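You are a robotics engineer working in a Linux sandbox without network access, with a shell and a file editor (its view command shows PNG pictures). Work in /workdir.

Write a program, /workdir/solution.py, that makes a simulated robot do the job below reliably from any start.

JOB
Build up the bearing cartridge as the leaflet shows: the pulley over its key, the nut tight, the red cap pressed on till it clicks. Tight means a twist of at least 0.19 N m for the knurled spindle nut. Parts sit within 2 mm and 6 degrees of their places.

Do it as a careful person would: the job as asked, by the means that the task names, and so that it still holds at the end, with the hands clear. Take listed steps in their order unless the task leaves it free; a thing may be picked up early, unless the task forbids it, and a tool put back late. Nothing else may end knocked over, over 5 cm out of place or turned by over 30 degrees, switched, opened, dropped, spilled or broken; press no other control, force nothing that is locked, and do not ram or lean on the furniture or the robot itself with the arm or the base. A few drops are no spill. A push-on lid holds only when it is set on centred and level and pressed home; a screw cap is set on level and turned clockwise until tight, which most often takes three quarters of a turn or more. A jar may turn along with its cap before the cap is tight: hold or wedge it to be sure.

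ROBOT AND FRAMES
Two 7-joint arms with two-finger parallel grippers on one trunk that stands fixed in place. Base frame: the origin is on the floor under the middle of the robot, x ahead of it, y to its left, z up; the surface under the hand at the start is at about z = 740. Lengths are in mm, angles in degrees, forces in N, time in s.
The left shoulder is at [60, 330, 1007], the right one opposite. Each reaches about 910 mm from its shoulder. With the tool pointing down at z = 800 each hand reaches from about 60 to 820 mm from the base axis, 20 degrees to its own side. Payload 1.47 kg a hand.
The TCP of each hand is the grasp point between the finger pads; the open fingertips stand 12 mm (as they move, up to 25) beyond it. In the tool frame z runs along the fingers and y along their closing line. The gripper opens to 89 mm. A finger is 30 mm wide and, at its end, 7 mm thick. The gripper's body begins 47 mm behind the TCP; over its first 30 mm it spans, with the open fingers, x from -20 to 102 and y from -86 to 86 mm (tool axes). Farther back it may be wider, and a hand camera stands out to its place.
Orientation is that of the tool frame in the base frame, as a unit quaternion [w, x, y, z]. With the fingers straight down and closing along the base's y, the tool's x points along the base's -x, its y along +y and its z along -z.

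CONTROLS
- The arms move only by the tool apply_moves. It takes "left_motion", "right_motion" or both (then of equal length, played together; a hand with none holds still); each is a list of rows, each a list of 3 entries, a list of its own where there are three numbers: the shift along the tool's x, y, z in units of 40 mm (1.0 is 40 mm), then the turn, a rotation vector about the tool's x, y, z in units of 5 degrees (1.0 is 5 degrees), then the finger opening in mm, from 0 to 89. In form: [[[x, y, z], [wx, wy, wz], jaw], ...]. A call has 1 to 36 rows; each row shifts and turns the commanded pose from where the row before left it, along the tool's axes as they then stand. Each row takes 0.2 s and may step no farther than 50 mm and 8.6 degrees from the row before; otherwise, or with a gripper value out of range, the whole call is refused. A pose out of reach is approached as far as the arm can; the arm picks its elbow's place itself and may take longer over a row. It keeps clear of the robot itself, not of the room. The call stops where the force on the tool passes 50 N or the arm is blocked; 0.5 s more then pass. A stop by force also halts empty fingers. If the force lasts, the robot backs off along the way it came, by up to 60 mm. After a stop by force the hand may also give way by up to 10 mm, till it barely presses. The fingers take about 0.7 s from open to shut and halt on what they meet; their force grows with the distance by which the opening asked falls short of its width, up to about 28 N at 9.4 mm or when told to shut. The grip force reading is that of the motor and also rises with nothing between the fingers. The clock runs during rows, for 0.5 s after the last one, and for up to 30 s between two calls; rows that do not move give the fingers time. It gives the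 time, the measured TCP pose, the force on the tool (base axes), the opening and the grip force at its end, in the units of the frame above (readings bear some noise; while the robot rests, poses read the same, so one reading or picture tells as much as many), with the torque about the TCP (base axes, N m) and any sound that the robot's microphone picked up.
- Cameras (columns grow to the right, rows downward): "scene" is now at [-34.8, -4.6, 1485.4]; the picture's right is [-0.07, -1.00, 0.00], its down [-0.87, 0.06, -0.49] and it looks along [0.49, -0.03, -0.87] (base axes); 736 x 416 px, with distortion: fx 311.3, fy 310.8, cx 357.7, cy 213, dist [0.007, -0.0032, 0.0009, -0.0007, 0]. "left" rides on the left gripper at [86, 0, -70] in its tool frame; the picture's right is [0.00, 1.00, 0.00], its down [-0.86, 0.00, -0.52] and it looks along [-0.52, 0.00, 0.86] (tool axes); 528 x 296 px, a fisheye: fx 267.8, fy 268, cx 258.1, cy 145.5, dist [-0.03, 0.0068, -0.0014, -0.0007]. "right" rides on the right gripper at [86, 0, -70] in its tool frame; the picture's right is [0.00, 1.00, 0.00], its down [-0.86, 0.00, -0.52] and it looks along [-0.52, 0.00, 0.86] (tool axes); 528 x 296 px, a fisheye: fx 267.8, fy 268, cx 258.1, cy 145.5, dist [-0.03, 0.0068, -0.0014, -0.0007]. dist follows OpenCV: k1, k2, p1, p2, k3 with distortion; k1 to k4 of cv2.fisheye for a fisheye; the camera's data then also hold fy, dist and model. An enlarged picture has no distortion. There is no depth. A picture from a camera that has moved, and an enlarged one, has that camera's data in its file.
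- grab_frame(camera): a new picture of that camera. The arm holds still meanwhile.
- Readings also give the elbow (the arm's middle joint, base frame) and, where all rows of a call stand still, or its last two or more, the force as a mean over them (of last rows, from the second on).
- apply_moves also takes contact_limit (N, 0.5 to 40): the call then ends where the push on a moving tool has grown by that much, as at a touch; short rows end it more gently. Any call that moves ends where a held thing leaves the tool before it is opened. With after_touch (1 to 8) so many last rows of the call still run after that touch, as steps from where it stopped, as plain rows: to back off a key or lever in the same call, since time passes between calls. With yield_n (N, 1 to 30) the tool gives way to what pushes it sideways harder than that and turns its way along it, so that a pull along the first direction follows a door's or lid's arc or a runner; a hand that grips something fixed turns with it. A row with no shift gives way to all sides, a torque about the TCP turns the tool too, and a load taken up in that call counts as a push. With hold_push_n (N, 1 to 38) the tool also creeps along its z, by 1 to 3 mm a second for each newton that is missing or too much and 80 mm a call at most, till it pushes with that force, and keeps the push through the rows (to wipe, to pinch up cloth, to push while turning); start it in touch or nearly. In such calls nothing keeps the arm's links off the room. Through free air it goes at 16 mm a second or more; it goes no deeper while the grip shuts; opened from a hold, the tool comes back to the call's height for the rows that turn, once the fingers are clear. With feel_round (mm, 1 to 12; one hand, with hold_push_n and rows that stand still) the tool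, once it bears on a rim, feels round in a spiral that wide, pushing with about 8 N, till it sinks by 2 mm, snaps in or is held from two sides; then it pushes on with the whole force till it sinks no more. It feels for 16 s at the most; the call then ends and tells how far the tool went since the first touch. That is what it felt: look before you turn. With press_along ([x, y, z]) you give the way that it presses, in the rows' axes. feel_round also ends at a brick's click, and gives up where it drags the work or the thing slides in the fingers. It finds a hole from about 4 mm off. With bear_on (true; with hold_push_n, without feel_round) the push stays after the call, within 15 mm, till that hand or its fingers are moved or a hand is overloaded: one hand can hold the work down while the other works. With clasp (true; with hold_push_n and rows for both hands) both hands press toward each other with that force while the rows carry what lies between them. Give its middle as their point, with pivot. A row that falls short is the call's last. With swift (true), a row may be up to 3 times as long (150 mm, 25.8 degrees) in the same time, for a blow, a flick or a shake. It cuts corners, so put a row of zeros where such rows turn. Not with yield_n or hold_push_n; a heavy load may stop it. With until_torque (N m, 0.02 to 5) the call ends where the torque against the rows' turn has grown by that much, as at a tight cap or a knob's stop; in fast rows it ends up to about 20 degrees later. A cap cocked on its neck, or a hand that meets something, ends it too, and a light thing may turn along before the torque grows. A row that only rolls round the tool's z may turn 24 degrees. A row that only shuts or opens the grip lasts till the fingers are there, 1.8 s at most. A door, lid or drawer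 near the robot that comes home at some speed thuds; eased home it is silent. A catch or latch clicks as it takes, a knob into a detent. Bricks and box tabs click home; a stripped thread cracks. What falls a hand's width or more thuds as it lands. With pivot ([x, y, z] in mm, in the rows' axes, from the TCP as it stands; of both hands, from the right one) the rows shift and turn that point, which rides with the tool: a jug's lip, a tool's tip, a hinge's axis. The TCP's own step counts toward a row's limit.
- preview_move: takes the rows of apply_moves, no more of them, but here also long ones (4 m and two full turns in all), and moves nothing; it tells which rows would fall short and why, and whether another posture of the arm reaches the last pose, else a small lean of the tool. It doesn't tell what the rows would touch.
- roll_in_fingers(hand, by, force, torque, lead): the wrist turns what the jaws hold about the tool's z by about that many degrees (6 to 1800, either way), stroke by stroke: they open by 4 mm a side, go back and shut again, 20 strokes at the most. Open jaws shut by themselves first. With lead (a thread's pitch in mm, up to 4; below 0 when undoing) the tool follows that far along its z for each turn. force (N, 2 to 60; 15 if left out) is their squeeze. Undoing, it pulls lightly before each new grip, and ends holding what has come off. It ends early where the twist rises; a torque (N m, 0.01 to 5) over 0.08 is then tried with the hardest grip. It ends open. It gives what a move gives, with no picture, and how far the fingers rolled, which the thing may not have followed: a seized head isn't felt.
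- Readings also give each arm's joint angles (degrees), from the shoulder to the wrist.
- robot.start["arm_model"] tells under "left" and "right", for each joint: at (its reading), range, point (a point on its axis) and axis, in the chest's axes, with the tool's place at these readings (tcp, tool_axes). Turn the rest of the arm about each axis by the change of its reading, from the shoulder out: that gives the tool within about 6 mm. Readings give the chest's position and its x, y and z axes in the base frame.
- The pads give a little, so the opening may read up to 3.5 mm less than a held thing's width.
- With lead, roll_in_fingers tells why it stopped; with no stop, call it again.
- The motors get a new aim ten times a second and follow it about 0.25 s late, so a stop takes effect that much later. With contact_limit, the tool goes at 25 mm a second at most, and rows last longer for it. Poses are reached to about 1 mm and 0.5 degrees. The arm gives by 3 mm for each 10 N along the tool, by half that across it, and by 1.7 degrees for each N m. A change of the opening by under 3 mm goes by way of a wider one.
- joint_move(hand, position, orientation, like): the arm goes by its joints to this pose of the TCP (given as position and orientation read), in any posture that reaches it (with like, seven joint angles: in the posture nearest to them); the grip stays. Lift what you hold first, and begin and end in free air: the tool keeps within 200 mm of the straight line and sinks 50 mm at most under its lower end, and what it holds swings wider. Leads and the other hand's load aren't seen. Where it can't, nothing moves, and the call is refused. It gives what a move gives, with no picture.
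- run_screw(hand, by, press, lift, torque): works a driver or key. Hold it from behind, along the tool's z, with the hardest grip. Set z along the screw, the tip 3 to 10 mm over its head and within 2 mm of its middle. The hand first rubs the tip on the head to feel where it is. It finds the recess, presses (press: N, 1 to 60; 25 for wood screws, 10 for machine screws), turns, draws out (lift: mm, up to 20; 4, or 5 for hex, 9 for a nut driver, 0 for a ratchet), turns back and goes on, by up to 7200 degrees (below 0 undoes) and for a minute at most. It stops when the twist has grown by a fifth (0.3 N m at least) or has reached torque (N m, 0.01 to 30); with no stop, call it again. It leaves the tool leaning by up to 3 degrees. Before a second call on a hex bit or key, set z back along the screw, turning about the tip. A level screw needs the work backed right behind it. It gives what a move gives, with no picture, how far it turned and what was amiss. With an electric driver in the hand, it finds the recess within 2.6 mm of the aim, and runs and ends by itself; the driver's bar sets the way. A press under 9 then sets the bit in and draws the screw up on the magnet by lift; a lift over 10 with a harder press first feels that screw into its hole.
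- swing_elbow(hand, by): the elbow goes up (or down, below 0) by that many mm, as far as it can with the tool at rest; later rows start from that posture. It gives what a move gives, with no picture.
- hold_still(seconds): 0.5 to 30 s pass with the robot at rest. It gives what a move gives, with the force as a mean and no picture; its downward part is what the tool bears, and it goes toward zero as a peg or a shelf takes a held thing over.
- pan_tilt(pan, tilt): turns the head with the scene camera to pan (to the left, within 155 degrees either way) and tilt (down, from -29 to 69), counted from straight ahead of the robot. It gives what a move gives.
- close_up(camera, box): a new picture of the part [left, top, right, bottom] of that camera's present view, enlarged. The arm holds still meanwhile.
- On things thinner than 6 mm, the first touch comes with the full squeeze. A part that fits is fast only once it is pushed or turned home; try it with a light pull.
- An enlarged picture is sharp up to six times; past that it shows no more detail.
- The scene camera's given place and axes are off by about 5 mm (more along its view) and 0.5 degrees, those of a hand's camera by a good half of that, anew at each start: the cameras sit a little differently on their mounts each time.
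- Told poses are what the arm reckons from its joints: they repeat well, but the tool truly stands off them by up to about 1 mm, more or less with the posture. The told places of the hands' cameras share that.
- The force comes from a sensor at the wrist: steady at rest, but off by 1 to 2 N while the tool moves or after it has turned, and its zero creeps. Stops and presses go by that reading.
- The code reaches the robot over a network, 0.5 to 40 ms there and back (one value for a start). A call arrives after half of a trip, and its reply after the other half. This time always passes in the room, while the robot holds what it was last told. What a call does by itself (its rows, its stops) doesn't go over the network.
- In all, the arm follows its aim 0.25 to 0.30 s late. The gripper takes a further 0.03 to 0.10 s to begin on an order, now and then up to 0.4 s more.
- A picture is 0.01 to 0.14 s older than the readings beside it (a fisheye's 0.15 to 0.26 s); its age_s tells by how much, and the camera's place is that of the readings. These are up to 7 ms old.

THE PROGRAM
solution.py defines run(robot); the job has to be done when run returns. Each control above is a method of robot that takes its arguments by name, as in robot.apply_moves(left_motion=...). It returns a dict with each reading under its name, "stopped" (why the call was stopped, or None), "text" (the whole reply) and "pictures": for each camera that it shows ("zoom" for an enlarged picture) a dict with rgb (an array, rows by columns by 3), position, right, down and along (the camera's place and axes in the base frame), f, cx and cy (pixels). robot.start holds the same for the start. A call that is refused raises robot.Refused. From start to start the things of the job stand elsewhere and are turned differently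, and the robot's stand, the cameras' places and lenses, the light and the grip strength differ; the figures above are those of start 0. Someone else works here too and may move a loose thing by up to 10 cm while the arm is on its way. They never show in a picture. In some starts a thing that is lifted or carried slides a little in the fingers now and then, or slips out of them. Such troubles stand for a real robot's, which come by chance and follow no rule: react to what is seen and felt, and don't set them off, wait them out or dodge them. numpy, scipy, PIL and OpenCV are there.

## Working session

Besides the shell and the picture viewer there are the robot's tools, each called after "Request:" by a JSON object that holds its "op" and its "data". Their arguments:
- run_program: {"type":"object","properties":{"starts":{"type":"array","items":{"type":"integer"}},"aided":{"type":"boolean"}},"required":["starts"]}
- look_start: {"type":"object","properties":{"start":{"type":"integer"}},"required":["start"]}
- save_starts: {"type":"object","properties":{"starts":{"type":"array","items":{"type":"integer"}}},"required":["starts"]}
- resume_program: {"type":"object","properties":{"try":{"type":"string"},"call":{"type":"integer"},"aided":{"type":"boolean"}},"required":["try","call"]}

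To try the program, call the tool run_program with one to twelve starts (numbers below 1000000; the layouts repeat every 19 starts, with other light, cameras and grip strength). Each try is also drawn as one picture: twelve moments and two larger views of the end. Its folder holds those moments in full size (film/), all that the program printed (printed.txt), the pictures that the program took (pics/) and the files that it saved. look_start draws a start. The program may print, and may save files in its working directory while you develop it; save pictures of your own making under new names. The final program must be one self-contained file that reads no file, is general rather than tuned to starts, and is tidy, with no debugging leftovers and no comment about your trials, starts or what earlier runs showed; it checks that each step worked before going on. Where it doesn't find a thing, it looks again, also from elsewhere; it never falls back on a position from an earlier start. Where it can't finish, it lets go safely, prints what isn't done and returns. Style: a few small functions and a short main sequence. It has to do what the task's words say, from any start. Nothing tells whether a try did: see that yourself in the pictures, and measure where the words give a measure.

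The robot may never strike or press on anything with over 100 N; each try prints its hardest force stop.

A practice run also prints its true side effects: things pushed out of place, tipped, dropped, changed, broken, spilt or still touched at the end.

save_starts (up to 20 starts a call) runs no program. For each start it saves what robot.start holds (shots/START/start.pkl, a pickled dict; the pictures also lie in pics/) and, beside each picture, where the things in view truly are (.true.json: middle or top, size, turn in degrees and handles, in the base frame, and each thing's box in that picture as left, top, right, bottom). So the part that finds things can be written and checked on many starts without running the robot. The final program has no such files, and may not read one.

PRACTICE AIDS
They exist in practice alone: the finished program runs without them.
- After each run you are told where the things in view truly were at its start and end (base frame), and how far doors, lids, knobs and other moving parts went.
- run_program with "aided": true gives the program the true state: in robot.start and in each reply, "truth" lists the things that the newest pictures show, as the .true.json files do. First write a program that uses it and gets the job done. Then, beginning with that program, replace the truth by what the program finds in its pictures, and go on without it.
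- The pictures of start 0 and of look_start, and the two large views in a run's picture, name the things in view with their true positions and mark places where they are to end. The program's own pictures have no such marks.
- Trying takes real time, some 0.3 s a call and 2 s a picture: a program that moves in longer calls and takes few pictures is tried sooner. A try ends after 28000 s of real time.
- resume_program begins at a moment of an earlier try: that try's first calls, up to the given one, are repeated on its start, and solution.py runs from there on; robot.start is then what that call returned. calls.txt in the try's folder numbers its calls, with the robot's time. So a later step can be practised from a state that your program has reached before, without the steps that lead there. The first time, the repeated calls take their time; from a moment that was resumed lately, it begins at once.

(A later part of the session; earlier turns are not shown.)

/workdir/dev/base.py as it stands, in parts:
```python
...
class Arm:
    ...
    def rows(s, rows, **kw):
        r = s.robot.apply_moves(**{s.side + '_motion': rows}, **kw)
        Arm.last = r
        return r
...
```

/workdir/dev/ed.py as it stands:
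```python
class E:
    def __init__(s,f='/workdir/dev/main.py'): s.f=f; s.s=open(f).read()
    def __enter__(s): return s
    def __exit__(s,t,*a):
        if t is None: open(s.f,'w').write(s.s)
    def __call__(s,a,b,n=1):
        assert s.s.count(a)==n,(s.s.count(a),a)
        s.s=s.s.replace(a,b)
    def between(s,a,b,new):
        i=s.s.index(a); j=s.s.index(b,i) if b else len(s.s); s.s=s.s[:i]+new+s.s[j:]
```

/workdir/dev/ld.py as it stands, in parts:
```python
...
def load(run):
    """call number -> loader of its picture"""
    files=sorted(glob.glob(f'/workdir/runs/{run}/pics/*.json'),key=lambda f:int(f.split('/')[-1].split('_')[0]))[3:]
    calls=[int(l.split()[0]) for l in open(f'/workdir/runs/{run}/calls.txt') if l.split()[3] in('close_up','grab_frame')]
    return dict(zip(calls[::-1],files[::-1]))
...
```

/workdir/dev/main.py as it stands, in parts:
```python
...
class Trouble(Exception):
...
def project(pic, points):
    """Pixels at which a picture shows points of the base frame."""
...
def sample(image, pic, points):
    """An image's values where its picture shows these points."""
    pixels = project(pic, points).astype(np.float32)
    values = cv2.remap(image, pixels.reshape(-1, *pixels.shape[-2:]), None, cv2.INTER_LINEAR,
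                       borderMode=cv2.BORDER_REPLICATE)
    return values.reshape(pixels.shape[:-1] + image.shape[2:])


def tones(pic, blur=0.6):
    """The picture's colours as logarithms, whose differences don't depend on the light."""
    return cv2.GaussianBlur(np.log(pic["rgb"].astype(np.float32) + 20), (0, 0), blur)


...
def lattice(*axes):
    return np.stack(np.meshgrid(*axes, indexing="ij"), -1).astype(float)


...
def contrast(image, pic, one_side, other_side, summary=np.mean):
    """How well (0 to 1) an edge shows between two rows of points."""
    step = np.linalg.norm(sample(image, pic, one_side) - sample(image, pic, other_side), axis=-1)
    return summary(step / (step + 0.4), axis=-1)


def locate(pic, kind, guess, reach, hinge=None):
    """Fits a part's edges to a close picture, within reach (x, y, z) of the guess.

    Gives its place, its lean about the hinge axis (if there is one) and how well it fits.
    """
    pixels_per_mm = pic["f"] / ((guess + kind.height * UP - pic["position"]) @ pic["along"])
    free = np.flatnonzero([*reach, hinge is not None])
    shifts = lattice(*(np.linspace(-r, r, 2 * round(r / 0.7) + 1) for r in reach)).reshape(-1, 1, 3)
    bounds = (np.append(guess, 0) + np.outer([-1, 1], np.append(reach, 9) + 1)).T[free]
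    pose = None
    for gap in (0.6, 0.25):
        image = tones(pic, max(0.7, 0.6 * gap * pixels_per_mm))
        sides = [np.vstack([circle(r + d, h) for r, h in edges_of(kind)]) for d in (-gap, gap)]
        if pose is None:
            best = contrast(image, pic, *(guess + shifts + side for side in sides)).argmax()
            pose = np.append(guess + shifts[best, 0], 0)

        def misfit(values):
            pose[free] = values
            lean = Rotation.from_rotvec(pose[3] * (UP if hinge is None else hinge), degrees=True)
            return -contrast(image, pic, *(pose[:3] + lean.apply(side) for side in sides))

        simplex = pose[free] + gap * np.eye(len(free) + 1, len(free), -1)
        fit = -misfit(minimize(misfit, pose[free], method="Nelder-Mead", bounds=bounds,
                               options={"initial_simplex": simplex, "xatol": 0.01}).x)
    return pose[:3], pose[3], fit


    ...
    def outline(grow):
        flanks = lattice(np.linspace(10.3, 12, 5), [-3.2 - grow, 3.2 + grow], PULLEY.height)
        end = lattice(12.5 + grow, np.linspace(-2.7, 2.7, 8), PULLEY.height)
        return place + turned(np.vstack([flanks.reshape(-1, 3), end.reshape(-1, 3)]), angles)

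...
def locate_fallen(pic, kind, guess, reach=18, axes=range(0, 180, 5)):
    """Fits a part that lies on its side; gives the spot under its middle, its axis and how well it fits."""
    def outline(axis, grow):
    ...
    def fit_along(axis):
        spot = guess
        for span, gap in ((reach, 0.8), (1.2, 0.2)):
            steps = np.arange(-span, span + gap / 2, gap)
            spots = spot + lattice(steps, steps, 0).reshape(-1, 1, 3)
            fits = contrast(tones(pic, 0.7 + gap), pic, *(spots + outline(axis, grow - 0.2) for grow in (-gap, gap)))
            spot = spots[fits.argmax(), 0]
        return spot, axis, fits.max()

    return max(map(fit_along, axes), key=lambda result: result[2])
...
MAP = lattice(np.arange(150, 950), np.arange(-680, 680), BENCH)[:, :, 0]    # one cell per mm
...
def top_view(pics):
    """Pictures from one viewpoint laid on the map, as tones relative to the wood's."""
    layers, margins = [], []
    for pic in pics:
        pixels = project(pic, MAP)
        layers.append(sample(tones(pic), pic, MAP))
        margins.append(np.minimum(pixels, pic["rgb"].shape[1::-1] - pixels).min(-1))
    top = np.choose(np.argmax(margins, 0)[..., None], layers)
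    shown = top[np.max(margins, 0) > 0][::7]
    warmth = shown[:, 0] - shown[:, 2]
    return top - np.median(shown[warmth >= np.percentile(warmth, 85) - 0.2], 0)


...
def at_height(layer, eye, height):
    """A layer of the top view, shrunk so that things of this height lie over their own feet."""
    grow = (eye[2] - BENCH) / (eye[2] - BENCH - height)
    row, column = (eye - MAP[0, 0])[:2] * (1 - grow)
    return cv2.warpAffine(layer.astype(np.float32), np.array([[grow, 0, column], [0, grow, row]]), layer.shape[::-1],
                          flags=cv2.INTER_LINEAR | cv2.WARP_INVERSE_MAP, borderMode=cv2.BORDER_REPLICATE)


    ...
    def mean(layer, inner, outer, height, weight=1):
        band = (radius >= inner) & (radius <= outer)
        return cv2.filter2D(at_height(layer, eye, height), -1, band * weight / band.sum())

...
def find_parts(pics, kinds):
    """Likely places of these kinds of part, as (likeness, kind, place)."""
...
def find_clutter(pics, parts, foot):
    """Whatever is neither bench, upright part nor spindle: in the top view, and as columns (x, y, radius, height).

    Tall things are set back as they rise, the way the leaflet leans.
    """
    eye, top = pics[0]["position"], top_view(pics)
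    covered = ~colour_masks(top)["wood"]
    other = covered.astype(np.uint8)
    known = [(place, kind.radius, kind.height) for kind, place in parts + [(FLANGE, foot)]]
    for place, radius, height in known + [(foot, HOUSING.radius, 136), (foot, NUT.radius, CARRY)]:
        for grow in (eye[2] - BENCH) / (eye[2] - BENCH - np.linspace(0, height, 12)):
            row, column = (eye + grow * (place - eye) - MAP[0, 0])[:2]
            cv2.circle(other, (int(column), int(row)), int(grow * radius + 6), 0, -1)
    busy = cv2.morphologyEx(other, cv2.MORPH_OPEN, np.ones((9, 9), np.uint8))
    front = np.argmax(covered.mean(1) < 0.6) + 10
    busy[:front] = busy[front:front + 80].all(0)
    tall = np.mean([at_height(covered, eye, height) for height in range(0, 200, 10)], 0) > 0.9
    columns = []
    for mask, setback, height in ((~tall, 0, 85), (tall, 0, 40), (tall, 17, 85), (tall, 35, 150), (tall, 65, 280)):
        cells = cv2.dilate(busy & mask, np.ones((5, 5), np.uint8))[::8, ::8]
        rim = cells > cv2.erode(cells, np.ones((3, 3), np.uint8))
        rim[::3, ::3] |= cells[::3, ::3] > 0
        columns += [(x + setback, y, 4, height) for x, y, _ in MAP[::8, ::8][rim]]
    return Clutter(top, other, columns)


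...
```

Request:
{"op": "run_program", "data": {"starts": [60,61,62,63,64,65,66,67,68,69,70,71]}}

```text
start 60: the program ran to its end; ended at 1136 s after 633 calls; force stops 0; side effects: none; picture: runs/027_start60/film.png
truly, at the start (base frame, mm): bearing cover middle [665.0, 266.0, 745.0], turned -11.0 degrees; ball bearing middle [561.0, 300.0, 746.0], turned 102.0 degrees; ball bearing middle [594.0, 395.0, 746.0], turned -129.0 degrees; narrow spacer middle [658.0, -82.0, 755.0], turned 28.0 degrees; wide spacer middle [735.0, 158.0, 755.0], turned -178.0 degrees; ball bearing middle [494.0, -140.0, 746.0], turned -59.0 degrees; spindle housing middle [444.0, -277.0, 773.0], turned 98.0 degrees; brass distance ring middle [534.0, 105.0, 747.0], turned 162.0 degrees; bearing cover middle [637.0, -158.0, 745.0], turned 0.0 degrees; toothed pulley middle [460.0, 111.0, 749.0], turned 9.0 degrees; encoder disc middle [637.0, -285.0, 746.0], turned 176.0 degrees; thrust washer middle [659.0, 139.0, 744.0], turned 133.0 degrees; knurled spindle nut middle [497.0, -19.0, 749.0], turned 60.0 degrees; end cap middle [533.0, 45.0, 750.0], turned 152.0 degrees; blue plug gauge middle [563.0, -467.0, 778.0], turned -84.0 degrees; small ring gauge middle [483.0, -467.0, 748.0], turned -84.0 degrees
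truly, at the end (base frame, mm): bearing cover middle [641.0, 20.0, 838.0], turned -43.0 degrees; ball bearing middle [641.0, 20.0, 772.0], turned 44.0 degrees; ball bearing middle [641.0, 20.0, 784.0], turned 175.0 degrees; narrow spacer middle [641.0, 20.0, 805.0], turned 25.0 degrees; wide spacer middle [641.0, 20.0, 805.0], turned -177.0 degrees; ball bearing middle [641.0, 20.0, 826.0], turned -50.0 degrees; spindle housing middle [641.0, 20.0, 799.0], turned 118.0 degrees; brass distance ring middle [641.0, 20.0, 839.0], turned -175.0 degrees; bearing cover middle [641.0, 20.0, 761.0], turned 4.0 degrees; toothed pulley middle [641.0, 20.0, 855.0], turned -100.0 degrees; encoder disc middle [641.0, 20.0, 870.0], turned -158.0 degrees; thrust washer middle [641.0, 20.0, 880.0], turned 128.0 degrees; knurled spindle nut middle [641.0, 20.0, 893.0], turned 66.0 degrees; end cap middle [641.0, 20.0, 914.0], turned -175.0 degrees
The cartridge is built.

start 61: the program ran to its end; ended at 1175 s after 650 calls; force stops 0; side effects: none; picture: runs/027_start61/film.png
truly, at the start (base frame, mm): bearing cover middle [484.0, 404.0, 745.0], turned 162.0 degrees; ball bearing middle [686.0, 225.0, 746.0], turned -69.0 degrees; ball bearing middle [410.0, 283.0, 746.0], turned -82.0 degrees; narrow spacer middle [451.0, -384.0, 755.0], turned 32.0 degrees; wide spacer middle [498.0, 252.0, 755.0], turned 108.0 degrees; ball bearing middle [397.0, -281.0, 746.0], turned -108.0 degrees; spindle housing middle [609.0, -360.0, 773.0], turned -81.0 degrees; brass distance ring middle [551.0, 62.0, 747.0], turned 91.0 degrees; bearing cover middle [475.0, -202.0, 745.0], turned -91.0 degrees; toothed pulley middle [395.0, 139.0, 749.0], turned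 2.0 degrees; encoder disc middle [318.0, -39.0, 746.0], turned 158.0 degrees; thrust washer middle [521.0, -327.0, 744.0], turned -126.0 degrees; knurled spindle nut middle [380.0, -208.0, 749.0], turned 47.0 degrees; end cap middle [451.0, 54.0, 750.0], turned 115.0 degrees; upright spindle middle [491.0, -30.0, 828.0], turned -90.0 degrees; blue plug gauge middle [413.0, -517.0, 778.0], turned -84.0 degrees
truly, at the end (base frame, mm): bearing cover middle [491.0, -30.0, 761.0], turned 91.0 degrees; ball bearing middle [491.0, -30.0, 772.0], turned -117.0 degrees; ball bearing middle [491.0, -30.0, 784.0], turned -96.0 degrees; narrow spacer middle [491.0, -30.0, 805.0], turned 92.0 degrees; wide spacer middle [491.0, -30.0, 805.0], turned 65.0 degrees; ball bearing middle [491.0, -30.0, 826.0], turned -68.0 degrees; spindle housing middle [491.0, -30.0, 799.0], turned -31.0 degrees; brass distance ring middle [491.0, -30.0, 839.0], turned 74.0 degrees; bearing cover middle [491.0, -30.0, 838.0], turned -86.0 degrees; toothed pulley middle [491.0, -30.0, 855.0], turned -96.0 degrees; encoder disc middle [491.0, -30.0, 870.0], turned 137.0 degrees; thrust washer middle [491.0, -30.0, 880.0], turned -98.0 degrees; knurled spindle nut middle [491.0, -30.0, 893.0], turned 57.0 degrees; end cap middle [491.0, -30.0, 914.0], turned -5.0 degrees
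The cartridge is built.

start 62: the program ran to its end; ended at 1223 s after 707 calls; force stops 0; side effects: none; picture: runs/027_start62/film.png
truly, at the start (base frame, mm): bearing cover middle [371.0, 208.0, 745.0], turned -98.0 degrees; ball bearing middle [476.0, 347.0, 746.0], turned -152.0 degrees; ball bearing middle [344.0, 70.0, 746.0], turned -18.0 degrees; narrow spacer middle [599.0, -102.0, 755.0], turned -117.0 degrees; wide spacer middle [498.0, 128.0, 755.0], turned 48.0 degrees; ball bearing middle [500.0, -162.0, 746.0], turned -170.0 degrees; spindle housing middle [485.0, -283.0, 773.0], turned 149.0 degrees; brass distance ring middle [645.0, 372.0, 747.0], turned -155.0 degrees; bearing cover middle [594.0, -222.0, 745.0], turned 157.0 degrees; toothed pulley middle [709.0, 250.0, 749.0], turned 10.0 degrees; encoder disc middle [408.0, -26.0, 746.0], turned -179.0 degrees; thrust washer middle [395.0, -260.0, 744.0], turned 13.0 degrees; knurled spindle nut middle [646.0, -359.0, 749.0], turned -161.0 degrees; end cap middle [639.0, 25.0, 750.0], turned -48.0 degrees; upright spindle middle [541.0, 20.0, 828.0], turned -90.0 degrees; blue plug gauge middle [463.0, -467.0, 778.0], turned -84.0 degrees
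truly, at the end (base frame, mm): bearing cover middle [541.0, 20.0, 761.0], turned -126.0 degrees; ball bearing middle [540.0, 20.0, 784.0], turned 134.0 degrees; ball bearing middle [540.0, 20.0, 826.0], turned -39.0 degrees; narrow spacer middle [540.0, 20.0, 805.0], turned -108.0 degrees; wide spacer middle [540.0, 20.0, 805.0], turned 55.0 degrees; ball bearing middle [540.0, 20.0, 772.0], turned -135.0 degrees; spindle housing middle [540.0, 20.0, 799.0], turned -149.0 degrees; brass distance ring middle [540.0, 20.0, 839.0], turned 165.0 degrees; bearing cover middle [540.0, 19.0, 838.0], turned -169.0 degrees; toothed pulley middle [541.0, 20.0, 855.0], turned -93.0 degrees; encoder disc middle [541.0, 20.0, 870.0], turned -169.0 degrees; thrust washer middle [541.0, 20.0, 880.0], turned 34.0 degrees; knurled spindle nut middle [540.0, 20.0, 893.0], turned -83.0 degrees; end cap middle [540.0, 20.0, 914.0], turned 47.0 degrees
The cartridge is built.

start 63: the program ran to its end; ended at 1169 s after 646 calls; force stops 0; side effects: none; picture: runs/027_start63/film.png
truly, at the start (base frame, mm): bearing cover middle [269.0, 124.0, 745.0], turned -177.0 degrees; ball bearing middle [517.0, 500.0, 746.0], turned -112.0 degrees; ball bearing middle [316.0, 280.0, 746.0], turned 131.0 degrees; narrow spacer middle [299.0, -87.0, 755.0], turned -118.0 degrees; wide spacer middle [475.0, 407.0, 755.0], turned 82.0 degrees; ball bearing middle [238.0, -224.0, 746.0], turned 35.0 degrees; spindle housing middle [499.0, -188.0, 773.0], turned -155.0 degrees; brass distance ring middle [386.0, 205.0, 747.0], turned 154.0 degrees; bearing cover middle [496.0, -65.0, 745.0], turned -109.0 degrees; toothed pulley middle [271.0, 32.0, 749.0],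 turned 71.0 degrees; encoder disc middle [403.0, -212.0, 746.0], turned -47.0 degrees; thrust washer middle [528.0, 18.0, 744.0], turned -35.0 degrees; knurled spindle nut middle [391.0, -118.0, 749.0], turned -123.0 degrees; end cap middle [305.0, 405.0, 750.0], turned 36.0 degrees; blue plug gauge middle [363.0, -417.0, 778.0], turned -84.0 degrees; upright spindle middle [441.0, 70.0, 828.0], turned -90.0 degrees
truly, at the end (base frame, mm): bearing cover middle [441.0, 70.0, 838.0], turned 165.0 degrees; ball bearing middle [441.0, 70.0, 784.0], turned -128.0 degrees; ball bearing middle [441.0, 70.0, 826.0], turned 114.0 degrees; narrow spacer middle [441.0, 70.0, 805.0], turned -116.0 degrees; wide spacer middle [440.0, 70.0, 805.0], turned 26.0 degrees; ball bearing middle [441.0, 70.0, 772.0], turned 72.0 degrees; spindle housing middle [441.0, 70.0, 799.0], turned -139.0 degrees; brass distance ring middle [441.0, 70.0, 839.0], turned 129.0 degrees; bearing cover middle [441.0, 70.0, 761.0], turned -71.0 degrees; toothed pulley middle [441.0, 70.0, 855.0], turned -90.0 degrees; encoder disc middle [441.0, 70.0, 870.0], turned -20.0 degrees; thrust washer middle [441.0, 70.0, 880.0], turned 94.0 degrees; knurled spindle nut middle [441.0, 70.0, 893.0], turned -106.0 degrees; end cap middle [441.0, 70.0, 914.0], turned -16.0 degrees
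With the ball bearing: the ball bearing is not where it was seen.
The cartridge is built.

start 64: the program ran to its end; ended at 1219 s after 665 calls; force stops 0; side effects: none; picture: runs/027_start64/film.png
truly, at the start (base frame, mm): bearing cover middle [516.0, 218.0, 745.0], turned -128.0 degrees; ball bearing middle [446.0, 492.0, 746.0], turned -109.0 degrees; ball bearing middle [421.0, 172.0, 746.0], turned 150.0 degrees; narrow spacer middle [290.0, 78.0, 755.0], turned -143.0 degrees; wide spacer middle [493.0, 416.0, 755.0], turned 13.0 degrees; ball bearing middle [502.0, -126.0, 746.0], turned -106.0 degrees; spindle housing middle [331.0, -44.0, 773.0], turned 103.0 degrees; brass distance ring middle [371.0, 264.0, 747.0], turned -165.0 degrees; bearing cover middle [472.0, -256.0, 745.0], turned 55.0 degrees; toothed pulley middle [373.0, 334.0, 749.0], turned 91.0 degrees; encoder disc middle [658.0, -161.0, 746.0], turned -88.0 degrees; thrust washer middle [335.0, -185.0, 744.0], turned 76.0 degrees; knurled spindle nut middle [574.0, -71.0, 749.0], turned 49.0 degrees; end cap middle [598.0, 9.0, 750.0], turned 8.0 degrees; upright spindle middle [491.0, 70.0, 828.0], turned -90.0 degrees
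truly, at the end (base frame, mm): bearing cover middle [491.0, 70.0, 761.0], turned -145.0 degrees; ball bearing middle [491.0, 70.0, 826.0], turned 179.0 degrees; ball bearing middle [491.0, 70.0, 772.0], turned 134.0 degrees; narrow spacer middle [491.0, 70.0, 805.0], turned -142.0 degrees; wide spacer middle [490.0, 70.0, 805.0], turned -47.0 degrees; ball bearing middle [491.0, 70.0, 784.0], turned -85.0 degrees; spindle housing middle [491.0, 70.0, 799.0], turned 52.0 degrees; brass distance ring middle [491.0, 70.0, 839.0], turned -136.0 degrees; bearing cover middle [490.0, 70.0, 838.0], turned 123.0 degrees; toothed pulley middle [491.0, 70.0, 855.0], turned -95.0 degrees; encoder disc middle [491.0, 70.0, 870.0], turned 8.0 degrees; thrust washer middle [491.0, 70.0, 880.0], turned 101.0 degrees; knurled spindle nut middle [491.0, 70.0, 893.0], turned 129.0 degrees; end cap middle [491.0, 70.0, 914.0], turned 142.0 degrees
The cartridge is built.

start 65: the program ran to its end; ended at 1114 s after 619 calls; force stops 0; side effects: none; picture: runs/027_start65/film.png
truly, at the start (base frame, mm): bearing cover middle [505.0, 419.0, 745.0], turned -133.0 degrees; ball bearing middle [344.0, -57.0, 746.0], turned -11.0 degrees; ball bearing middle [366.0, 285.0, 746.0], turned -23.0 degrees; narrow spacer middle [252.0, -241.0, 755.0], turned 89.0 degrees; wide spacer middle [412.0, 186.0, 755.0], turned -93.0 degrees; ball bearing middle [300.0, 64.0, 746.0], turned 7.0 degrees; spindle housing middle [363.0, -385.0, 773.0], turned -99.0 degrees; brass distance ring middle [441.0, 253.0, 747.0], turned 119.0 degrees; bearing cover middle [525.0, -104.0, 745.0], turned 126.0 degrees; toothed pulley middle [286.0, 195.0, 749.0], turned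 158.0 degrees; encoder disc middle [474.0, -221.0, 746.0], turned 116.0 degrees; thrust washer middle [523.0, 66.0, 744.0], turned 2.0 degrees; knurled spindle nut middle [378.0, -140.0, 749.0], turned -148.0 degrees; end cap middle [304.0, 120.0, 750.0], turned 101.0 degrees; upright spindle middle [441.0, 20.0, 828.0], turned -90.0 degrees; leaflet middle [722.0, 54.0, 873.0], turned -97.0 degrees
truly, at the end (base frame, mm): bearing cover middle [440.0, 21.0, 761.0], turned 155.0 degrees; ball bearing middle [440.0, 20.0, 772.0], turned 15.0 degrees; ball bearing middle [440.0, 20.0, 826.0], turned 15.0 degrees; narrow spacer middle [440.0, 20.0, 805.0], turned 125.0 degrees; wide spacer middle [440.0, 20.0, 805.0], turned -118.0 degrees; ball bearing middle [440.0, 20.0, 784.0], turned 0.0 degrees; spindle housing middle [440.0, 21.0, 799.0], turned -97.0 degrees; brass distance ring middle [440.0, 20.0, 839.0], turned 84.0 degrees; bearing cover middle [441.0, 20.0, 838.0], turned 121.0 degrees; toothed pulley middle [440.0, 20.0, 855.0], turned -92.0 degrees; encoder disc middle [440.0, 20.0, 870.0], turned 141.0 degrees; thrust washer middle [440.0, 20.0, 880.0], turned -99.0 degrees; knurled spindle nut middle [440.0, 20.0, 893.0], turned -137.0 degrees; end cap middle [440.0, 20.0, 914.0], turned 80.0 degrees
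The cartridge is built.

start 66: the program ran to its end; ended at 1196 s after 669 calls; force stops 0; side effects: none; picture: runs/027_start66/film.png
truly, at the start (base frame, mm): bearing cover middle [507.0, 137.0, 745.0], turned 102.0 degrees; ball bearing middle [274.0, 106.0, 746.0], turned 8.0 degrees; ball bearing middle [331.0, 344.0, 746.0], turned 53.0 degrees; narrow spacer middle [246.0, -185.0, 755.0], turned -77.0 degrees; wide spacer middle [530.0, 442.0, 755.0], turned 118.0 degrees; ball bearing middle [473.0, -359.0, 746.0], turned -138.0 degrees; spindle housing middle [518.0, -114.0, 773.0], turned -41.0 degrees; brass distance ring middle [362.0, -216.0, 747.0], turned 132.0 degrees; bearing cover middle [414.0, 134.0, 745.0], turned -48.0 degrees; toothed pulley middle [268.0, 241.0, 749.0], turned -169.0 degrees; encoder disc middle [358.0, -400.0, 746.0], turned -93.0 degrees; thrust washer middle [341.0, -5.0, 744.0], turned -90.0 degrees; knurled spindle nut middle [530.0, -213.0, 749.0], turned -60.0 degrees; end cap middle [386.0, 277.0, 750.0], turned -109.0 degrees; upright spindle middle [441.0, 20.0, 828.0], turned -90.0 degrees; blue plug gauge middle [363.0, -467.0, 778.0], turned -84.0 degrees
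truly, at the end (base frame, mm): bearing cover middle [442.0, 20.0, 838.0], turned 75.0 degrees; ball bearing middle [441.0, 20.0, 826.0], turned 5.0 degrees; ball bearing middle [441.0, 20.0, 784.0], turned 28.0 degrees; narrow spacer middle [441.0, 20.0, 805.0], turned -70.0 degrees; wide spacer middle [441.0, 20.0, 805.0], turned 66.0 degrees; ball bearing middle [441.0, 20.0, 772.0], turned -81.0 degrees; spindle housing middle [441.0, 20.0, 799.0], turned -12.0 degrees; brass distance ring middle [441.0, 20.0, 839.0], turned -25.0 degrees; bearing cover middle [441.0, 21.0, 761.0], turned -57.0 degrees; toothed pulley middle [441.0, 20.0, 855.0], turned -90.0 degrees; encoder disc middle [441.0, 20.0, 870.0], turned -139.0 degrees; thrust washer middle [441.0, 20.0, 880.0], turned 1.0 degrees; knurled spindle nut middle [441.0, 20.0, 893.0], turned -53.0 degrees; end cap middle [441.0, 20.0, 914.0], turned -139.0 degrees
With the brass ring: the part slipped out of the fingers.
With the brass ring: the part slipped out of the fingers.
The cartridge is built.

start 67: the program ran to its end; ended at 1499 s after 840 calls; force stops 0; side effects: none; picture: runs/027_start67/film.png
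truly, at the start (base frame, mm): bearing cover middle [468.0, 140.0, 745.0], turned 139.0 degrees; ball bearing middle [493.0, 46.0, 746.0], turned 43.0 degrees; ball bearing middle [485.0, -179.0, 746.0], turned -146.0 degrees; narrow spacer middle [357.0, -18.0, 755.0], turned -52.0 degrees; wide spacer middle [615.0, 240.0, 755.0], turned 178.0 degrees; ball bearing middle [374.0, -356.0, 746.0], turned -19.0 degrees; spindle housing middle [556.0, -449.0, 773.0], turned 99.0 degrees; brass distance ring middle [274.0, 172.0, 747.0], turned 158.0 degrees; bearing cover middle [327.0, -214.0, 745.0], turned 85.0 degrees; toothed pulley middle [391.0, 266.0, 749.0], turned 114.0 degrees; encoder disc middle [616.0, -174.0, 746.0], turned 5.0 degrees; thrust washer middle [578.0, 12.0, 744.0], turned 65.0 degrees; knurled spindle nut middle [491.0, -357.0, 749.0], turned 97.0 degrees; end cap middle [592.0, 314.0, 750.0], turned -108.0 degrees; upright spindle middle [491.0, -80.0, 828.0], turned -90.0 degrees; blue plug gauge middle [413.0, -567.0, 778.0], turned -84.0 degrees
truly, at the end (base frame, mm): bearing cover middle [491.0, -79.0, 761.0], turned 92.0 degrees; ball bearing middle [491.0, -79.0, 772.0], turned 16.0 degrees; ball bearing middle [491.0, -79.0, 784.0], turned -129.0 degrees; narrow spacer middle [491.0, -79.0, 805.0], turned -12.0 degrees; wide spacer middle [491.0, -79.0, 805.0], turned 129.0 degrees; ball bearing middle [491.0, -79.0, 826.0], turned 72.0 degrees; spindle housing middle [491.0, -79.0, 799.0], turned 137.0 degrees; brass distance ring middle [491.0, -79.0, 839.0], turned 110.0 degrees; bearing cover middle [492.0, -78.0, 838.0], turned 106.0 degrees; toothed pulley middle [491.0, -79.0, 855.0], turned -90.0 degrees; encoder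 disc middle [491.0, -79.0, 870.0], turned 166.0 degrees; thrust washer middle [492.0, -79.0, 880.0], turned 66.0 degrees; knurled spindle nut middle [491.0, -79.0, 893.0], turned 129.0 degrees; end cap middle [491.0, -79.0, 914.0], turned -146.0 degrees
With the narrow spacer: the part slipped out of the fingers.
With the wide spacer: the part slipped out of the fingers.
With the brass ring: the part slipped out of the fingers.
With the encoder disc: the part slipped out of the fingers.
The cartridge is built.

start 68: the program ran to its end; ended at 1157 s after 644 calls; force stops 0; side effects: none; picture: runs/027_start68/film.png
truly, at the start (base frame, mm): bearing cover middle [281.0, 250.0, 745.0], turned 24.0 degrees; ball bearing middle [397.0, 225.0, 746.0], turned -92.0 degrees; ball bearing middle [317.0, -96.0, 746.0], turned -115.0 degrees; narrow spacer middle [548.0, -147.0, 755.0], turned 155.0 degrees; wide spacer middle [309.0, 159.0, 755.0], turned 142.0 degrees; ball bearing middle [250.0, -336.0, 746.0], turned -83.0 degrees; spindle housing middle [356.0, -363.0, 773.0], turned -90.0 degrees; brass distance ring middle [455.0, 199.0, 747.0], turned 88.0 degrees; bearing cover middle [605.0, -336.0, 745.0], turned -168.0 degrees; toothed pulley middle [259.0, 38.0, 749.0], turned 169.0 degrees; encoder disc middle [382.0, -226.0, 746.0], turned -8.0 degrees; thrust washer middle [531.0, -259.0, 744.0], turned 107.0 degrees; knurled spindle nut middle [329.0, -23.0, 749.0], turned 89.0 degrees; end cap middle [342.0, 83.0, 750.0], turned 16.0 degrees; upright spindle middle [441.0, -30.0, 828.0], turned -90.0 degrees; blue plug gauge middle [363.0, -517.0, 778.0], turned -84.0 degrees
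truly, at the end (base frame, mm): bearing cover middle [441.0, -29.0, 838.0], turned -27.0 degrees; ball bearing middle [441.0, -30.0, 826.0], turned -139.0 degrees; ball bearing middle [441.0, -30.0, 784.0], turned -107.0 degrees; narrow spacer middle [441.0, -30.0, 805.0], turned 173.0 degrees; wide spacer middle [441.0, -30.0, 805.0], turned -175.0 degrees; ball bearing middle [441.0, -30.0, 772.0], turned -72.0 degrees; spindle housing middle [441.0, -30.0, 799.0], turned -86.0 degrees; brass distance ring middle [441.0, -30.0, 839.0], turned 85.0 degrees; bearing cover middle [441.0, -30.0, 761.0], turned -160.0 degrees; toothed pulley middle [441.0, -30.0, 855.0], turned -91.0 degrees; encoder disc middle [441.0, -30.0, 870.0], turned 11.0 degrees; thrust washer middle [440.0, -30.0, 880.0], turned 135.0 degrees; knurled spindle nut middle [441.0, -30.0, 893.0], turned 77.0 degrees; end cap middle [441.0, -30.0, 914.0], turned -1.0 degrees
With the wide spacer: the wide spacer is not where it was seen.
The cartridge is built.

start 69: the program ran to its end; ended at 1327 s after 791 calls; force stops 0; side effects: none; picture: runs/027_start69/film.png
truly, at the start (base frame, mm): bearing cover middle [492.0, 291.0, 745.0], turned 120.0 degrees; ball bearing middle [299.0, 34.0, 746.0], turned -60.0 degrees; ball bearing middle [454.0, 178.0, 746.0], turned -94.0 degrees; narrow spacer middle [360.0, -197.0, 755.0], turned -84.0 degrees; wide spacer middle [514.0, -218.0, 755.0], turned -177.0 degrees; ball bearing middle [394.0, -293.0, 746.0], turned -47.0 degrees; spindle housing middle [460.0, -479.0, 773.0], turned 141.0 degrees; brass distance ring middle [459.0, 77.0, 747.0], turned -49.0 degrees; bearing cover middle [329.0, -472.0,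 745.0], turned -137.0 degrees; toothed pulley middle [619.0, 187.0, 749.0], turned 167.0 degrees; encoder disc middle [603.0, -437.0, 746.0], turned 139.0 degrees; thrust washer middle [529.0, -350.0, 744.0], turned -123.0 degrees; knurled spindle nut middle [369.0, -132.0, 749.0], turned 165.0 degrees; end cap middle [364.0, 254.0, 750.0], turned 170.0 degrees; upright spindle middle [491.0, -80.0, 828.0], turned -90.0 degrees; leaflet middle [761.0, -143.0, 873.0], turned -87.0 degrees
truly, at the end (base frame, mm): bearing cover middle [491.0, -80.0, 761.0], turned 88.0 degrees; ball bearing middle [491.0, -80.0, 772.0], turned -100.0 degrees; ball bearing middle [491.0, -80.0, 784.0], turned -142.0 degrees; narrow spacer middle [491.0, -80.0, 805.0], turned -65.0 degrees; wide spacer middle [491.0, -80.0, 805.0], turned -172.0 degrees; ball bearing middle [491.0, -80.0, 826.0], turned -52.0 degrees; spindle housing middle [491.0, -80.0, 799.0], turned 61.0 degrees; brass distance ring middle [491.0, -80.0, 839.0], turned -85.0 degrees; bearing cover middle [491.0, -80.0, 838.0], turned -174.0 degrees; toothed pulley middle [491.0, -80.0, 855.0], turned -92.0 degrees; encoder disc middle [491.0, -80.0, 870.0], turned 179.0 degrees; thrust washer middle [491.0, -80.0, 880.0], turned -92.0 degrees; knurled spindle nut middle [491.0, -80.0, 893.0], turned 129.0 degrees; end cap middle [491.0, -80.0, 914.0], turned 143.0 degrees
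With the ball bearing: the ball bearing is not where it was seen.
With the spindle housing: the part slipped out of the fingers.
The cartridge is built.

start 70: the program ran to its end; ended at 1094 s after 627 calls; force stops 0; side effects: none; picture: runs/027_start70/film.png
truly, at the start (base frame, mm): bearing cover middle [376.0, -9.0, 745.0], turned -104.0 degrees; ball bearing middle [419.0, 211.0, 746.0], turned -2.0 degrees; ball bearing middle [549.0, -127.0, 746.0], turned 151.0 degrees; narrow spacer middle [310.0, -108.0, 755.0], turned -96.0 degrees; wide spacer middle [506.0, 95.0, 755.0], turned 21.0 degrees; ball bearing middle [416.0, -229.0, 746.0], turned 89.0 degrees; spindle housing middle [650.0, -330.0, 773.0], turned 38.0 degrees; brass distance ring middle [518.0, 240.0, 747.0], turned -156.0 degrees; bearing cover middle [502.0, -344.0, 745.0], turned 53.0 degrees; toothed pulley middle [442.0, 354.0, 749.0], turned 101.0 degrees; encoder disc middle [377.0, -313.0, 746.0], turned 166.0 degrees; thrust washer middle [431.0, -126.0, 744.0], turned -133.0 degrees; knurled spindle nut middle [294.0, -272.0, 749.0], turned 58.0 degrees; end cap middle [607.0, -54.0, 750.0], turned 86.0 degrees; upright spindle middle [491.0, -30.0, 828.0], turned -90.0 degrees; blue plug gauge middle [413.0, -517.0, 778.0], turned -84.0 degrees
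truly, at the end (base frame, mm): bearing cover middle [490.0, -30.0, 761.0], turned -95.0 degrees; ball bearing middle [490.0, -30.0, 784.0], turned -46.0 degrees; ball bearing middle [490.0, -30.0, 772.0], turned 158.0 degrees; narrow spacer middle [490.0, -30.0, 805.0], turned -76.0 degrees; wide spacer middle [490.0, -30.0, 805.0], turned -10.0 degrees; ball bearing middle [490.0, -30.0, 826.0], turned 112.0 degrees; spindle housing middle [490.0, -30.0, 799.0], turned 85.0 degrees; brass distance ring middle [490.0, -30.0, 839.0], turned 159.0 degrees; bearing cover middle [490.0, -31.0, 838.0], turned 90.0 degrees; toothed pulley middle [490.0, -30.0, 855.0], turned -95.0 degrees; encoder disc middle [490.0, -30.0, 870.0], turned -166.0 degrees; thrust washer middle [490.0, -30.0, 880.0], turned -117.0 degrees; knurled spindle nut middle [490.0, -30.0, 893.0], turned 83.0 degrees; end cap middle [490.0, -30.0, 914.0], turned 9.0 degrees
The cartridge is built.

start 71: the program did not end by itself; ended at 218 s after 153 calls; force stops 0; side effects: none; picture: runs/027_start71/film.png
truly, at the start (base frame, mm): bearing cover middle [432.0, 225.0, 745.0], turned 27.0 degrees; ball bearing middle [299.0, -28.0, 746.0], turned 99.0 degrees; ball bearing middle [463.0, 422.0, 746.0], turned 8.0 degrees; narrow spacer middle [242.0, 42.0, 755.0], turned 38.0 degrees; wide spacer middle [380.0, -110.0, 755.0], turned -165.0 degrees; ball bearing middle [624.0, -342.0, 746.0], turned 68.0 degrees; spindle housing middle [698.0, -218.0, 773.0], turned 146.0 degrees; brass distance ring middle [518.0, 138.0, 747.0], turned 122.0 degrees; bearing cover middle [320.0, -339.0, 745.0], turned 69.0 degrees; toothed pulley middle [469.0, 321.0, 749.0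], turned -67.0 degrees; encoder disc middle [537.0, 25.0, 746.0], turned -107.0 degrees; thrust washer middle [270.0, -157.0, 744.0], turned 166.0 degrees; knurled spindle nut middle [308.0, -259.0, 749.0], turned -3.0 degrees; end cap middle [338.0, 45.0, 750.0], turned -142.0 degrees; upright spindle middle [441.0, 20.0, 828.0], turned -90.0 degrees; leaflet middle [702.0, 86.0, 873.0], turned -88.0 degrees
truly, at the end (base frame, mm): bearing cover middle [441.0, 20.0, 761.0], turned -23.0 degrees; ball bearing middle [299.0, -28.0, 746.0], turned 99.0 degrees; ball bearing middle [463.0, 422.0, 746.0], turned 8.0 degrees; narrow spacer middle [242.0, 42.0, 755.0], turned 38.0 degrees; wide spacer middle [380.0, -110.0, 755.0], turned -165.0 degrees; ball bearing middle [441.0, 20.0, 772.0], turned 88.0 degrees; spindle housing middle [698.0, -218.0, 773.0], turned 146.0 degrees; brass distance ring middle [518.0, 138.0, 747.0], turned 122.0 degrees; bearing cover middle [320.0, -339.0, 745.0], turned 69.0 degrees; toothed pulley middle [469.0, 321.0, 749.0], turned -67.0 degrees; encoder disc middle [537.0, 25.0, 746.0], turned -107.0 degrees; thrust washer middle [270.0, -157.0, 744.0], turned 166.0 degrees; knurled spindle nut middle [308.0, -259.0, 749.0], turned -3.0 degrees; end cap middle [338.0, 45.0, 750.0], turned -142.0 degrees
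```

```bash
cd /workdir; cat runs/027_start71/printed.txt | tail; ls runs/027_start71; tail -5 runs/027_start71/calls.txt; tail -12 runs/027_start71/log.txt | sed 's/  */ /g' | cut -c1-300; grep -h END runs/027_*/log.txt | tr '\n' ' '; free -m; nproc
```

```text
calls.txt
film
film.png
log.txt
pics
printed.txt
solution.py
states.pkl
149 214.8 s close_up
150 214.8 s close_up
151 214.9 s close_up
152 216.6 s apply_moves
153 218.0 s joint_move
 > key_direction ((pic) [441.3 20.4 740.1] arr arr) -> 180.00
 presence ball bearing 0.56 of 0.3
 > find_on_spindle ( ball bearing 26) -> [441.3 20.4 767.6]
== mount ( ball bearing 38 None) () real 290
== survey 12 after call 142 
 finds bearing_cover:0.88@322,-337 thrust_washer:0.94@272,-157 thrust_washer:0.31@285,-468 narrow_spacer:0.95@243,42 narrow_spacer:0.40@279,-450 narrow_spacer:0.93@292,-27 narrow_spacer:0.39@448,410 encoder_disc:0.37@310,-257 encoder_disc:0.31@317,-331 toothed_pulley:0.33@282,-463 toothed_pulley:0.4
 #147 apply_move left_mo=7 t=214 p[ 370.8 191.5 1069.6] F[-1.8 0.8 -0.5] w88.7 g0.1
 #148 apply_move left_mo=1 t=215 p[ 370.8 191.5 1069.6] F[-1.8 0.9 -0.7] w88.7 g0.0
 #152 apply_move left_mo=6 t=217 p[ 420.2 66.7 1019.5] F[-1.4 0.3 -1.4] w88.7 g0.0
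 #153 joint_move t=218 p[ 399.6 330.2 1220.2] F[-1. -0.6 -1. ] w88.7 g0.1 q[ -1 -19 0 94 1 105 0]
 > look_from_side ( left) -> (pic pic pic)
 finds thrust_washer:0.68@271,-156 narrow_spacer:0.61@243,43 narrow_spacer:0.37@303,-18 narrow_spacer:0.46@463,411 encoder_disc:0.64@536,25 toothed_pulley:0.85@469,321 spindle_nut:0.37@533,30 wide_spacer:0.91@380,-109 brass_ring:0.88@518,138 ball_bearing:0.40@299,-28 ball_bearing:0.89@464,421 end_ca
END real 1817.7019667625427 END real 1826.4643886089325 END real 1975.2126955986023 END real 1910.6743965148926 END real 1883.7751250267029 END real 1803.830858707428 END real 1904.2493352890015 END real 2380.544385433197 END real 1790.1898531913757 END real 2261.256251811981 END real 1763.7971014976501                total        used        free      shared  buff/cache   available
Mem:            3984         379        3607          13         233        3604
Swap:              0           0           0
2
```

```bash
cd /workdir/dev; cp main.py main_027.py; python3 - <<'E'
from ed import E
with E() as rep:
    rep('''    pixels = project(pic, points).astype(np.float32)
    values = cv2.remap(image, pixels.reshape(-1, *pixels.shape[-2:]), None, cv2.INTER_LINEAR,
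                       borderMode=cv2.BORDER_REPLICATE)
    return values.reshape(pixels.shape[:-1] + image.shape[2:])
''','''    pixels = project(pic, points).astype(np.float32)
    values = cv2.remap(image, pixels.reshape(-1, *pixels.shape[-2:]), None, cv2.INTER_LINEAR,
                       borderMode=cv2.BORDER_REPLICATE)
    return values.reshape(pixels.shape[:-1] + image.shape[2:])


def in_batches(function, rows, size=100):
    """Applies a function to a long array piece by piece, to spare memory."""
    return np.concatenate([function(rows[first:first + size]) for first in range(0, len(rows), size)])
''')
    rep('''    return summary(step / (step + 0.4), axis=-1)
''','''    return summary(step / (step + 0.4), axis=-1)


def best_place(image, pic, places, sides):
    """At which of the places an outline, given by its two sides, shows best; and how well."""
    places = places.reshape(-1, 1, 3)
    fits = in_batches(lambda some: contrast(image, pic, *(some + side for side in sides)), places)
    return places[fits.argmax(), 0], fits.max()
''')
    rep('''for r in reach)).reshape(-1, 1, 3)
''','''for r in reach))
''')
    rep('''            best = contrast(image, pic, *(guess + shifts + side for side in sides)).argmax()
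            pose = np.append(guess + shifts[best, 0], 0)
''','''            pose = np.append(best_place(image, pic, guess + shifts, sides)[0], 0)
''')
    rep('''            spots = spot + lattice(steps, steps, 0).reshape(-1, 1, 3)
            fits = contrast(tones(pic, 0.7 + gap), pic, *(spots + outline(axis, grow - 0.2) for grow in (-gap, gap)))
            spot = spots[fits.argmax(), 0]
        return spot, axis, fits.max()
''','''            sides = [outline(axis, grow - 0.2) for grow in (-gap, gap)]
            spot, fit = best_place(tones(pic, 0.7 + gap), pic, spot + lattice(steps, steps, 0), sides)
        return spot, axis, fit
''')
    rep.between('''    layers, margins = [], []''','''    warmth =''','''    images = [tones(pic) for pic in pics]

    def strip(points):
        pixels = [project(pic, points) for pic in pics]
        margins = [np.minimum(at, pic["rgb"].shape[1::-1] - at).min(-1) for pic, at in zip(pics, pixels)]
        layers = [sample(image, pic, points) for image, pic in zip(images, pics)]
        return np.dstack([np.choose(np.argmax(margins, 0)[..., None], layers), np.max(margins, 0) > 0])

    top, in_view = np.dsplit(in_batches(strip, MAP), [3])
    shown = top[in_view[..., 0] > 0][::7]
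''')
    rep('''    tall = np.mean([at_height(covered, eye, height) for height in range(0, 200, 10)], 0) > 0.9
''','''    tall = sum(at_height(covered, eye, height) for height in range(0, 200, 10)) > 18
''')
E
python3 t37.py; python3 - <<'E'
import main as A, main_027 as B, ld, numpy as np
F=ld.load('027_start71'); pics=[ld.pic(F[n]) for n in (143,144,145,146)]
a,b=A.top_view(pics),B.top_view(pics); print(a.dtype,b.dtype,abs(a-b).max())
foot=np.array([441,20,740.])
for M in (A,B):
    f=M.find_parts(pics,[M.BEARING,M.DISC]); c=M.find_clutter(pics,[],foot)
    print(len(f),len(c.columns),M.locate(pics[3],M.BEARING,np.array([463,422,740.]),(6,6,6),np.array([0,1,0.])),M.locate_fallen(pics[3],M.BEARING,np.array([463,422,740.])))
E
cd ..; ./show.sh '027_*' | sed -E 's/( T){6,}/ T×many/g; s/ SIDE//2g'
```

```text
base 140
(416, 736, 3)
top 60 MB 0.5 s 199
parts 83 MB 4.7 s 216
clutter 60 MB 0.6 s 216
flange 24 MB 0.1 s 216
slid 24 MB 0.2 s 216
up 24 MB 0.2 s 216
fallen 21 MB 0.9 s 216
spindle 29 MB 0.1 s 216
new 47 MB 0.0 s 216
float32 float32 0.0
3 4286 (array([465.58941735, 418.86661856, 739.17252448]), np.float64(-0.22209130175222364), np.float32(0.16819663)) (array([463.4, 416.8, 740. ]), 145, np.float32(0.09909662))
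3 4286 (array([465.58941735, 418.86661856, 739.17252448]), np.float64(-0.22209130175222364), np.float32(0.16819663)) (array([463.4, 416.8, 740. ]), 145, np.float32(0.09909662))
027_start60
  disc#460 r0/23 SET_DOWN T l0/22 seat-0.2
  nut#558 l0/22 f0.29 T [the twist at the wrist rose to#589] seat2.3
  cap#597 l0/22 <snap#625> seat-0.7 END real 1817
027_start61
  cover#43 l63/16 SLID0.41>0.7/1°dz-3.4 seat2.0
  bearing#130 l0/22 SET_DOWN T r63/23 seat1.5
  bearing#274 r0/22 SET_DOWN T l63/20 SLID0.57>0.72/-3°dz-0.7 seat-1.5
  nut#577 r0/23 T [the twist at the wrist rose to#609] seat2.5
  cap#617 l0/20 f0.29 <snap#642> seat0.0 END real 1826
027_start62
  cover#43 SIDE r63/24 SLID0.57>0.63/1°dz-1.6 seat-0.6
  nut#620 SIDE r0/22 T [the twist at the wrist rose to#655] seat2.4
  cap#663 SIDE l0/17 f0.29 SLID0.35>0.5/2°dz1.2 T <snap#699> seat1.0 END real 1975
027_start63
  bearing#130 l0/23 SET_DOWN T r63/16 seat-1.6
  bearing#273 l0/22 f0.05 !! the ball bearing is not where it was seen seatNone
  nut#568 r0/23 tip(-2.2,-2.1;0.3) T [the twist at the wrist rose to#598] seat2.4
  cap#608 l0/19 f0.29 T <snap#638> seat0.9 END real 1910
027_start64
  cover#43 l63/24 SLID0.41>0.68/1°dz-2.1 seat0.9
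  bearing#125 l63/23 SLID0.59>0.67/1°dz-1.7 seat-1.6
  narrow#171 r0/24 SET_DOWN T l63/24 SLID0.59>0.66/1°dz-1.9 seat-2.6
  wide#233 l63/24 SLID0.39>0.55/1°dz-2.7 seat0.4
  bearing#276 l63/24 SLID0.54>0.67/0°dz-2.0 seat-1.6
  ring#355 l0/22 SET_DOWN T r63/24 seat1.4
  cover#418 r63/24 tip(-0.5,1.1;0.42) seat-1.1
  pulley#462 l0/23 SLID0.28>0.39/0°dz-1.8 tip(1.2,0.0;0.54) T seat-3.1
  washer#551 l0/23 SLID0.43>0.51/-0°dz-1.8 tip(-1.2,0.1;0.51) seat-2.1
  nut#587 r0/22 f0.29 T [the twist at the wrist rose to#621] seat0.9
  cap#631 l0/18 f0.28 <snap#657> seat0.4 END real 1883
027_start65
  narrow#169 l63/22 SLID0.56>0.65/3°dz-2.8 seat-1.3
  bearing#249 r25/23 SET_DOWN T r63/23 seat0.4
  nut#545 r0/23 T [the twist at the wrist rose to#576] seat1.9
  cap#584 r0/23 f0.28 <snap#611> seat-0.6 END real 1803
027_start66
  cover#43 r63/18 SLID0.48>0.67/-1°dz-1.7 seat1.3
  ring#332 r0/23 SET_DOWN [the held thing left the tool#352] !! the part slipped out of the fingers seatNone
  ring#359 r0/23 SET_DOWN T r63/24 [the held thing left the tool#397] <thud#397> !! the part slipped out of the fingers seatNone
  pulley#475 r0/23 SLID0.36>0.43/0°dz-1.3 T seat-1.2
  nut#592 r0/22 f0.26 tip(2.4,2.2;0.35) T [the twist at the wrist rose to#623] seat0.3
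  cap#631 l0/23 <snap#661> seat0.9 END real 1904
027_start67
  cover#43 SIDE r63/24 seat3.9
  bearing#91 SIDE r63/24 seat5.4
  narrow#187 SIDE l63/24 [the held thing left the tool#211] !! the part slipped out of the fingers seatNone
  wide#260 l63/24 [the held thing left the tool#280] <thud#280> !! the part slipped out of the fingers seatNone
  bearing#332 r0/23 SET_DOWN T r63/19 seat1.4
  housing#391 SIDE r63/24 SLID0.51>0.61/0°dz1.2 tip(-1.4,-0.2;0.44) seat1.4
  ring#442 SIDE r63/24 [the held thing left the tool#467] !! the part slipped out of the fingers seatNone
  pulley#560 SIDE l0/23 SLID0.24>0.36/3°dz-3.6 T×many seat1.9
  disc#640 SIDE r0/21 f0.27 [the held thing left the tool#671] !! the part slipped out of the fingers seatNone
  disc#679 r0/21 f0.26 T T T seat0.4
  nut#763 r0/24 SLID0.42>0.49/1°dz2.1 T [the twist at the wrist rose to#795] seat1.9
  cap#803 l0/23 <snap#830> seat3.4 END real 2380
027_start68
  cover#43 r63/15 SLID0.59>0.68/-0°dz-1.1 T seat3.9
  wide#212 r0/23 f0.06 !! the wide spacer is not where it was seen seatNone
  wide#231 l0/23 SET_DOWN T l63/24 seat2.8
  housing#330 l63/21 SLID0.57>0.64/0°dz-1.0 seat-1.2
  nut#573 r0/24 T [the twist at the wrist rose to#603] seat1.4
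  cap#611 r0/24 f0.29 <snap#636> seat-0.6 END real 1790
027_start69
  bearing#254 r0/23 f0.06 !! the ball bearing is not where it was seen seatNone
  bearing#273 r0/23 SET_DOWN T r63/23 T seat0.4
  housing#330 r63/24 [the held thing left the tool#349] <thud#349> !! the part slipped out of the fingers seatNone
  housing#355 SIDE fallen ([ 422.1 -121.6  740. ] 100 0.32) fallen ([ 480.7 -520.   740. ] 0 0.15) STAND_UP r0/5 fallen ([ 422.1 -121.4  740. ] 100 0.28) SET_DOWN T seatNone
  housing#399 SIDE fallen ([354.6  -8.8 740. ] 140 0.29) fallen ([ 480.3 -520.   740. ] 0 0.15) STAND_UP r-27/23 fallen ([356.4  -6.6 740. ] 140 0.24) SET_DOWN T seatNone
  cover#524 r0/22 SET_DOWN T l63/22 seat-2.1
  nut#714 r0/23 T [the twist at the wrist rose to#745] seat2.4
  cap#753 l0/23 <snap#781> seat-0.6 END real 2261
027_start70
  disc#455 SIDE r0/23 seat-0.5
  nut#542 SIDE l0/22 f0.25 T [the twist at the wrist rose to#577] seat0.4
  cap#585 SIDE r0/10 f0.29 <snap#619> seat0.5 END real 1763
027_start71
  cover#43 SIDE r63/23 seat0.4
  bearing#142 SIDE
```

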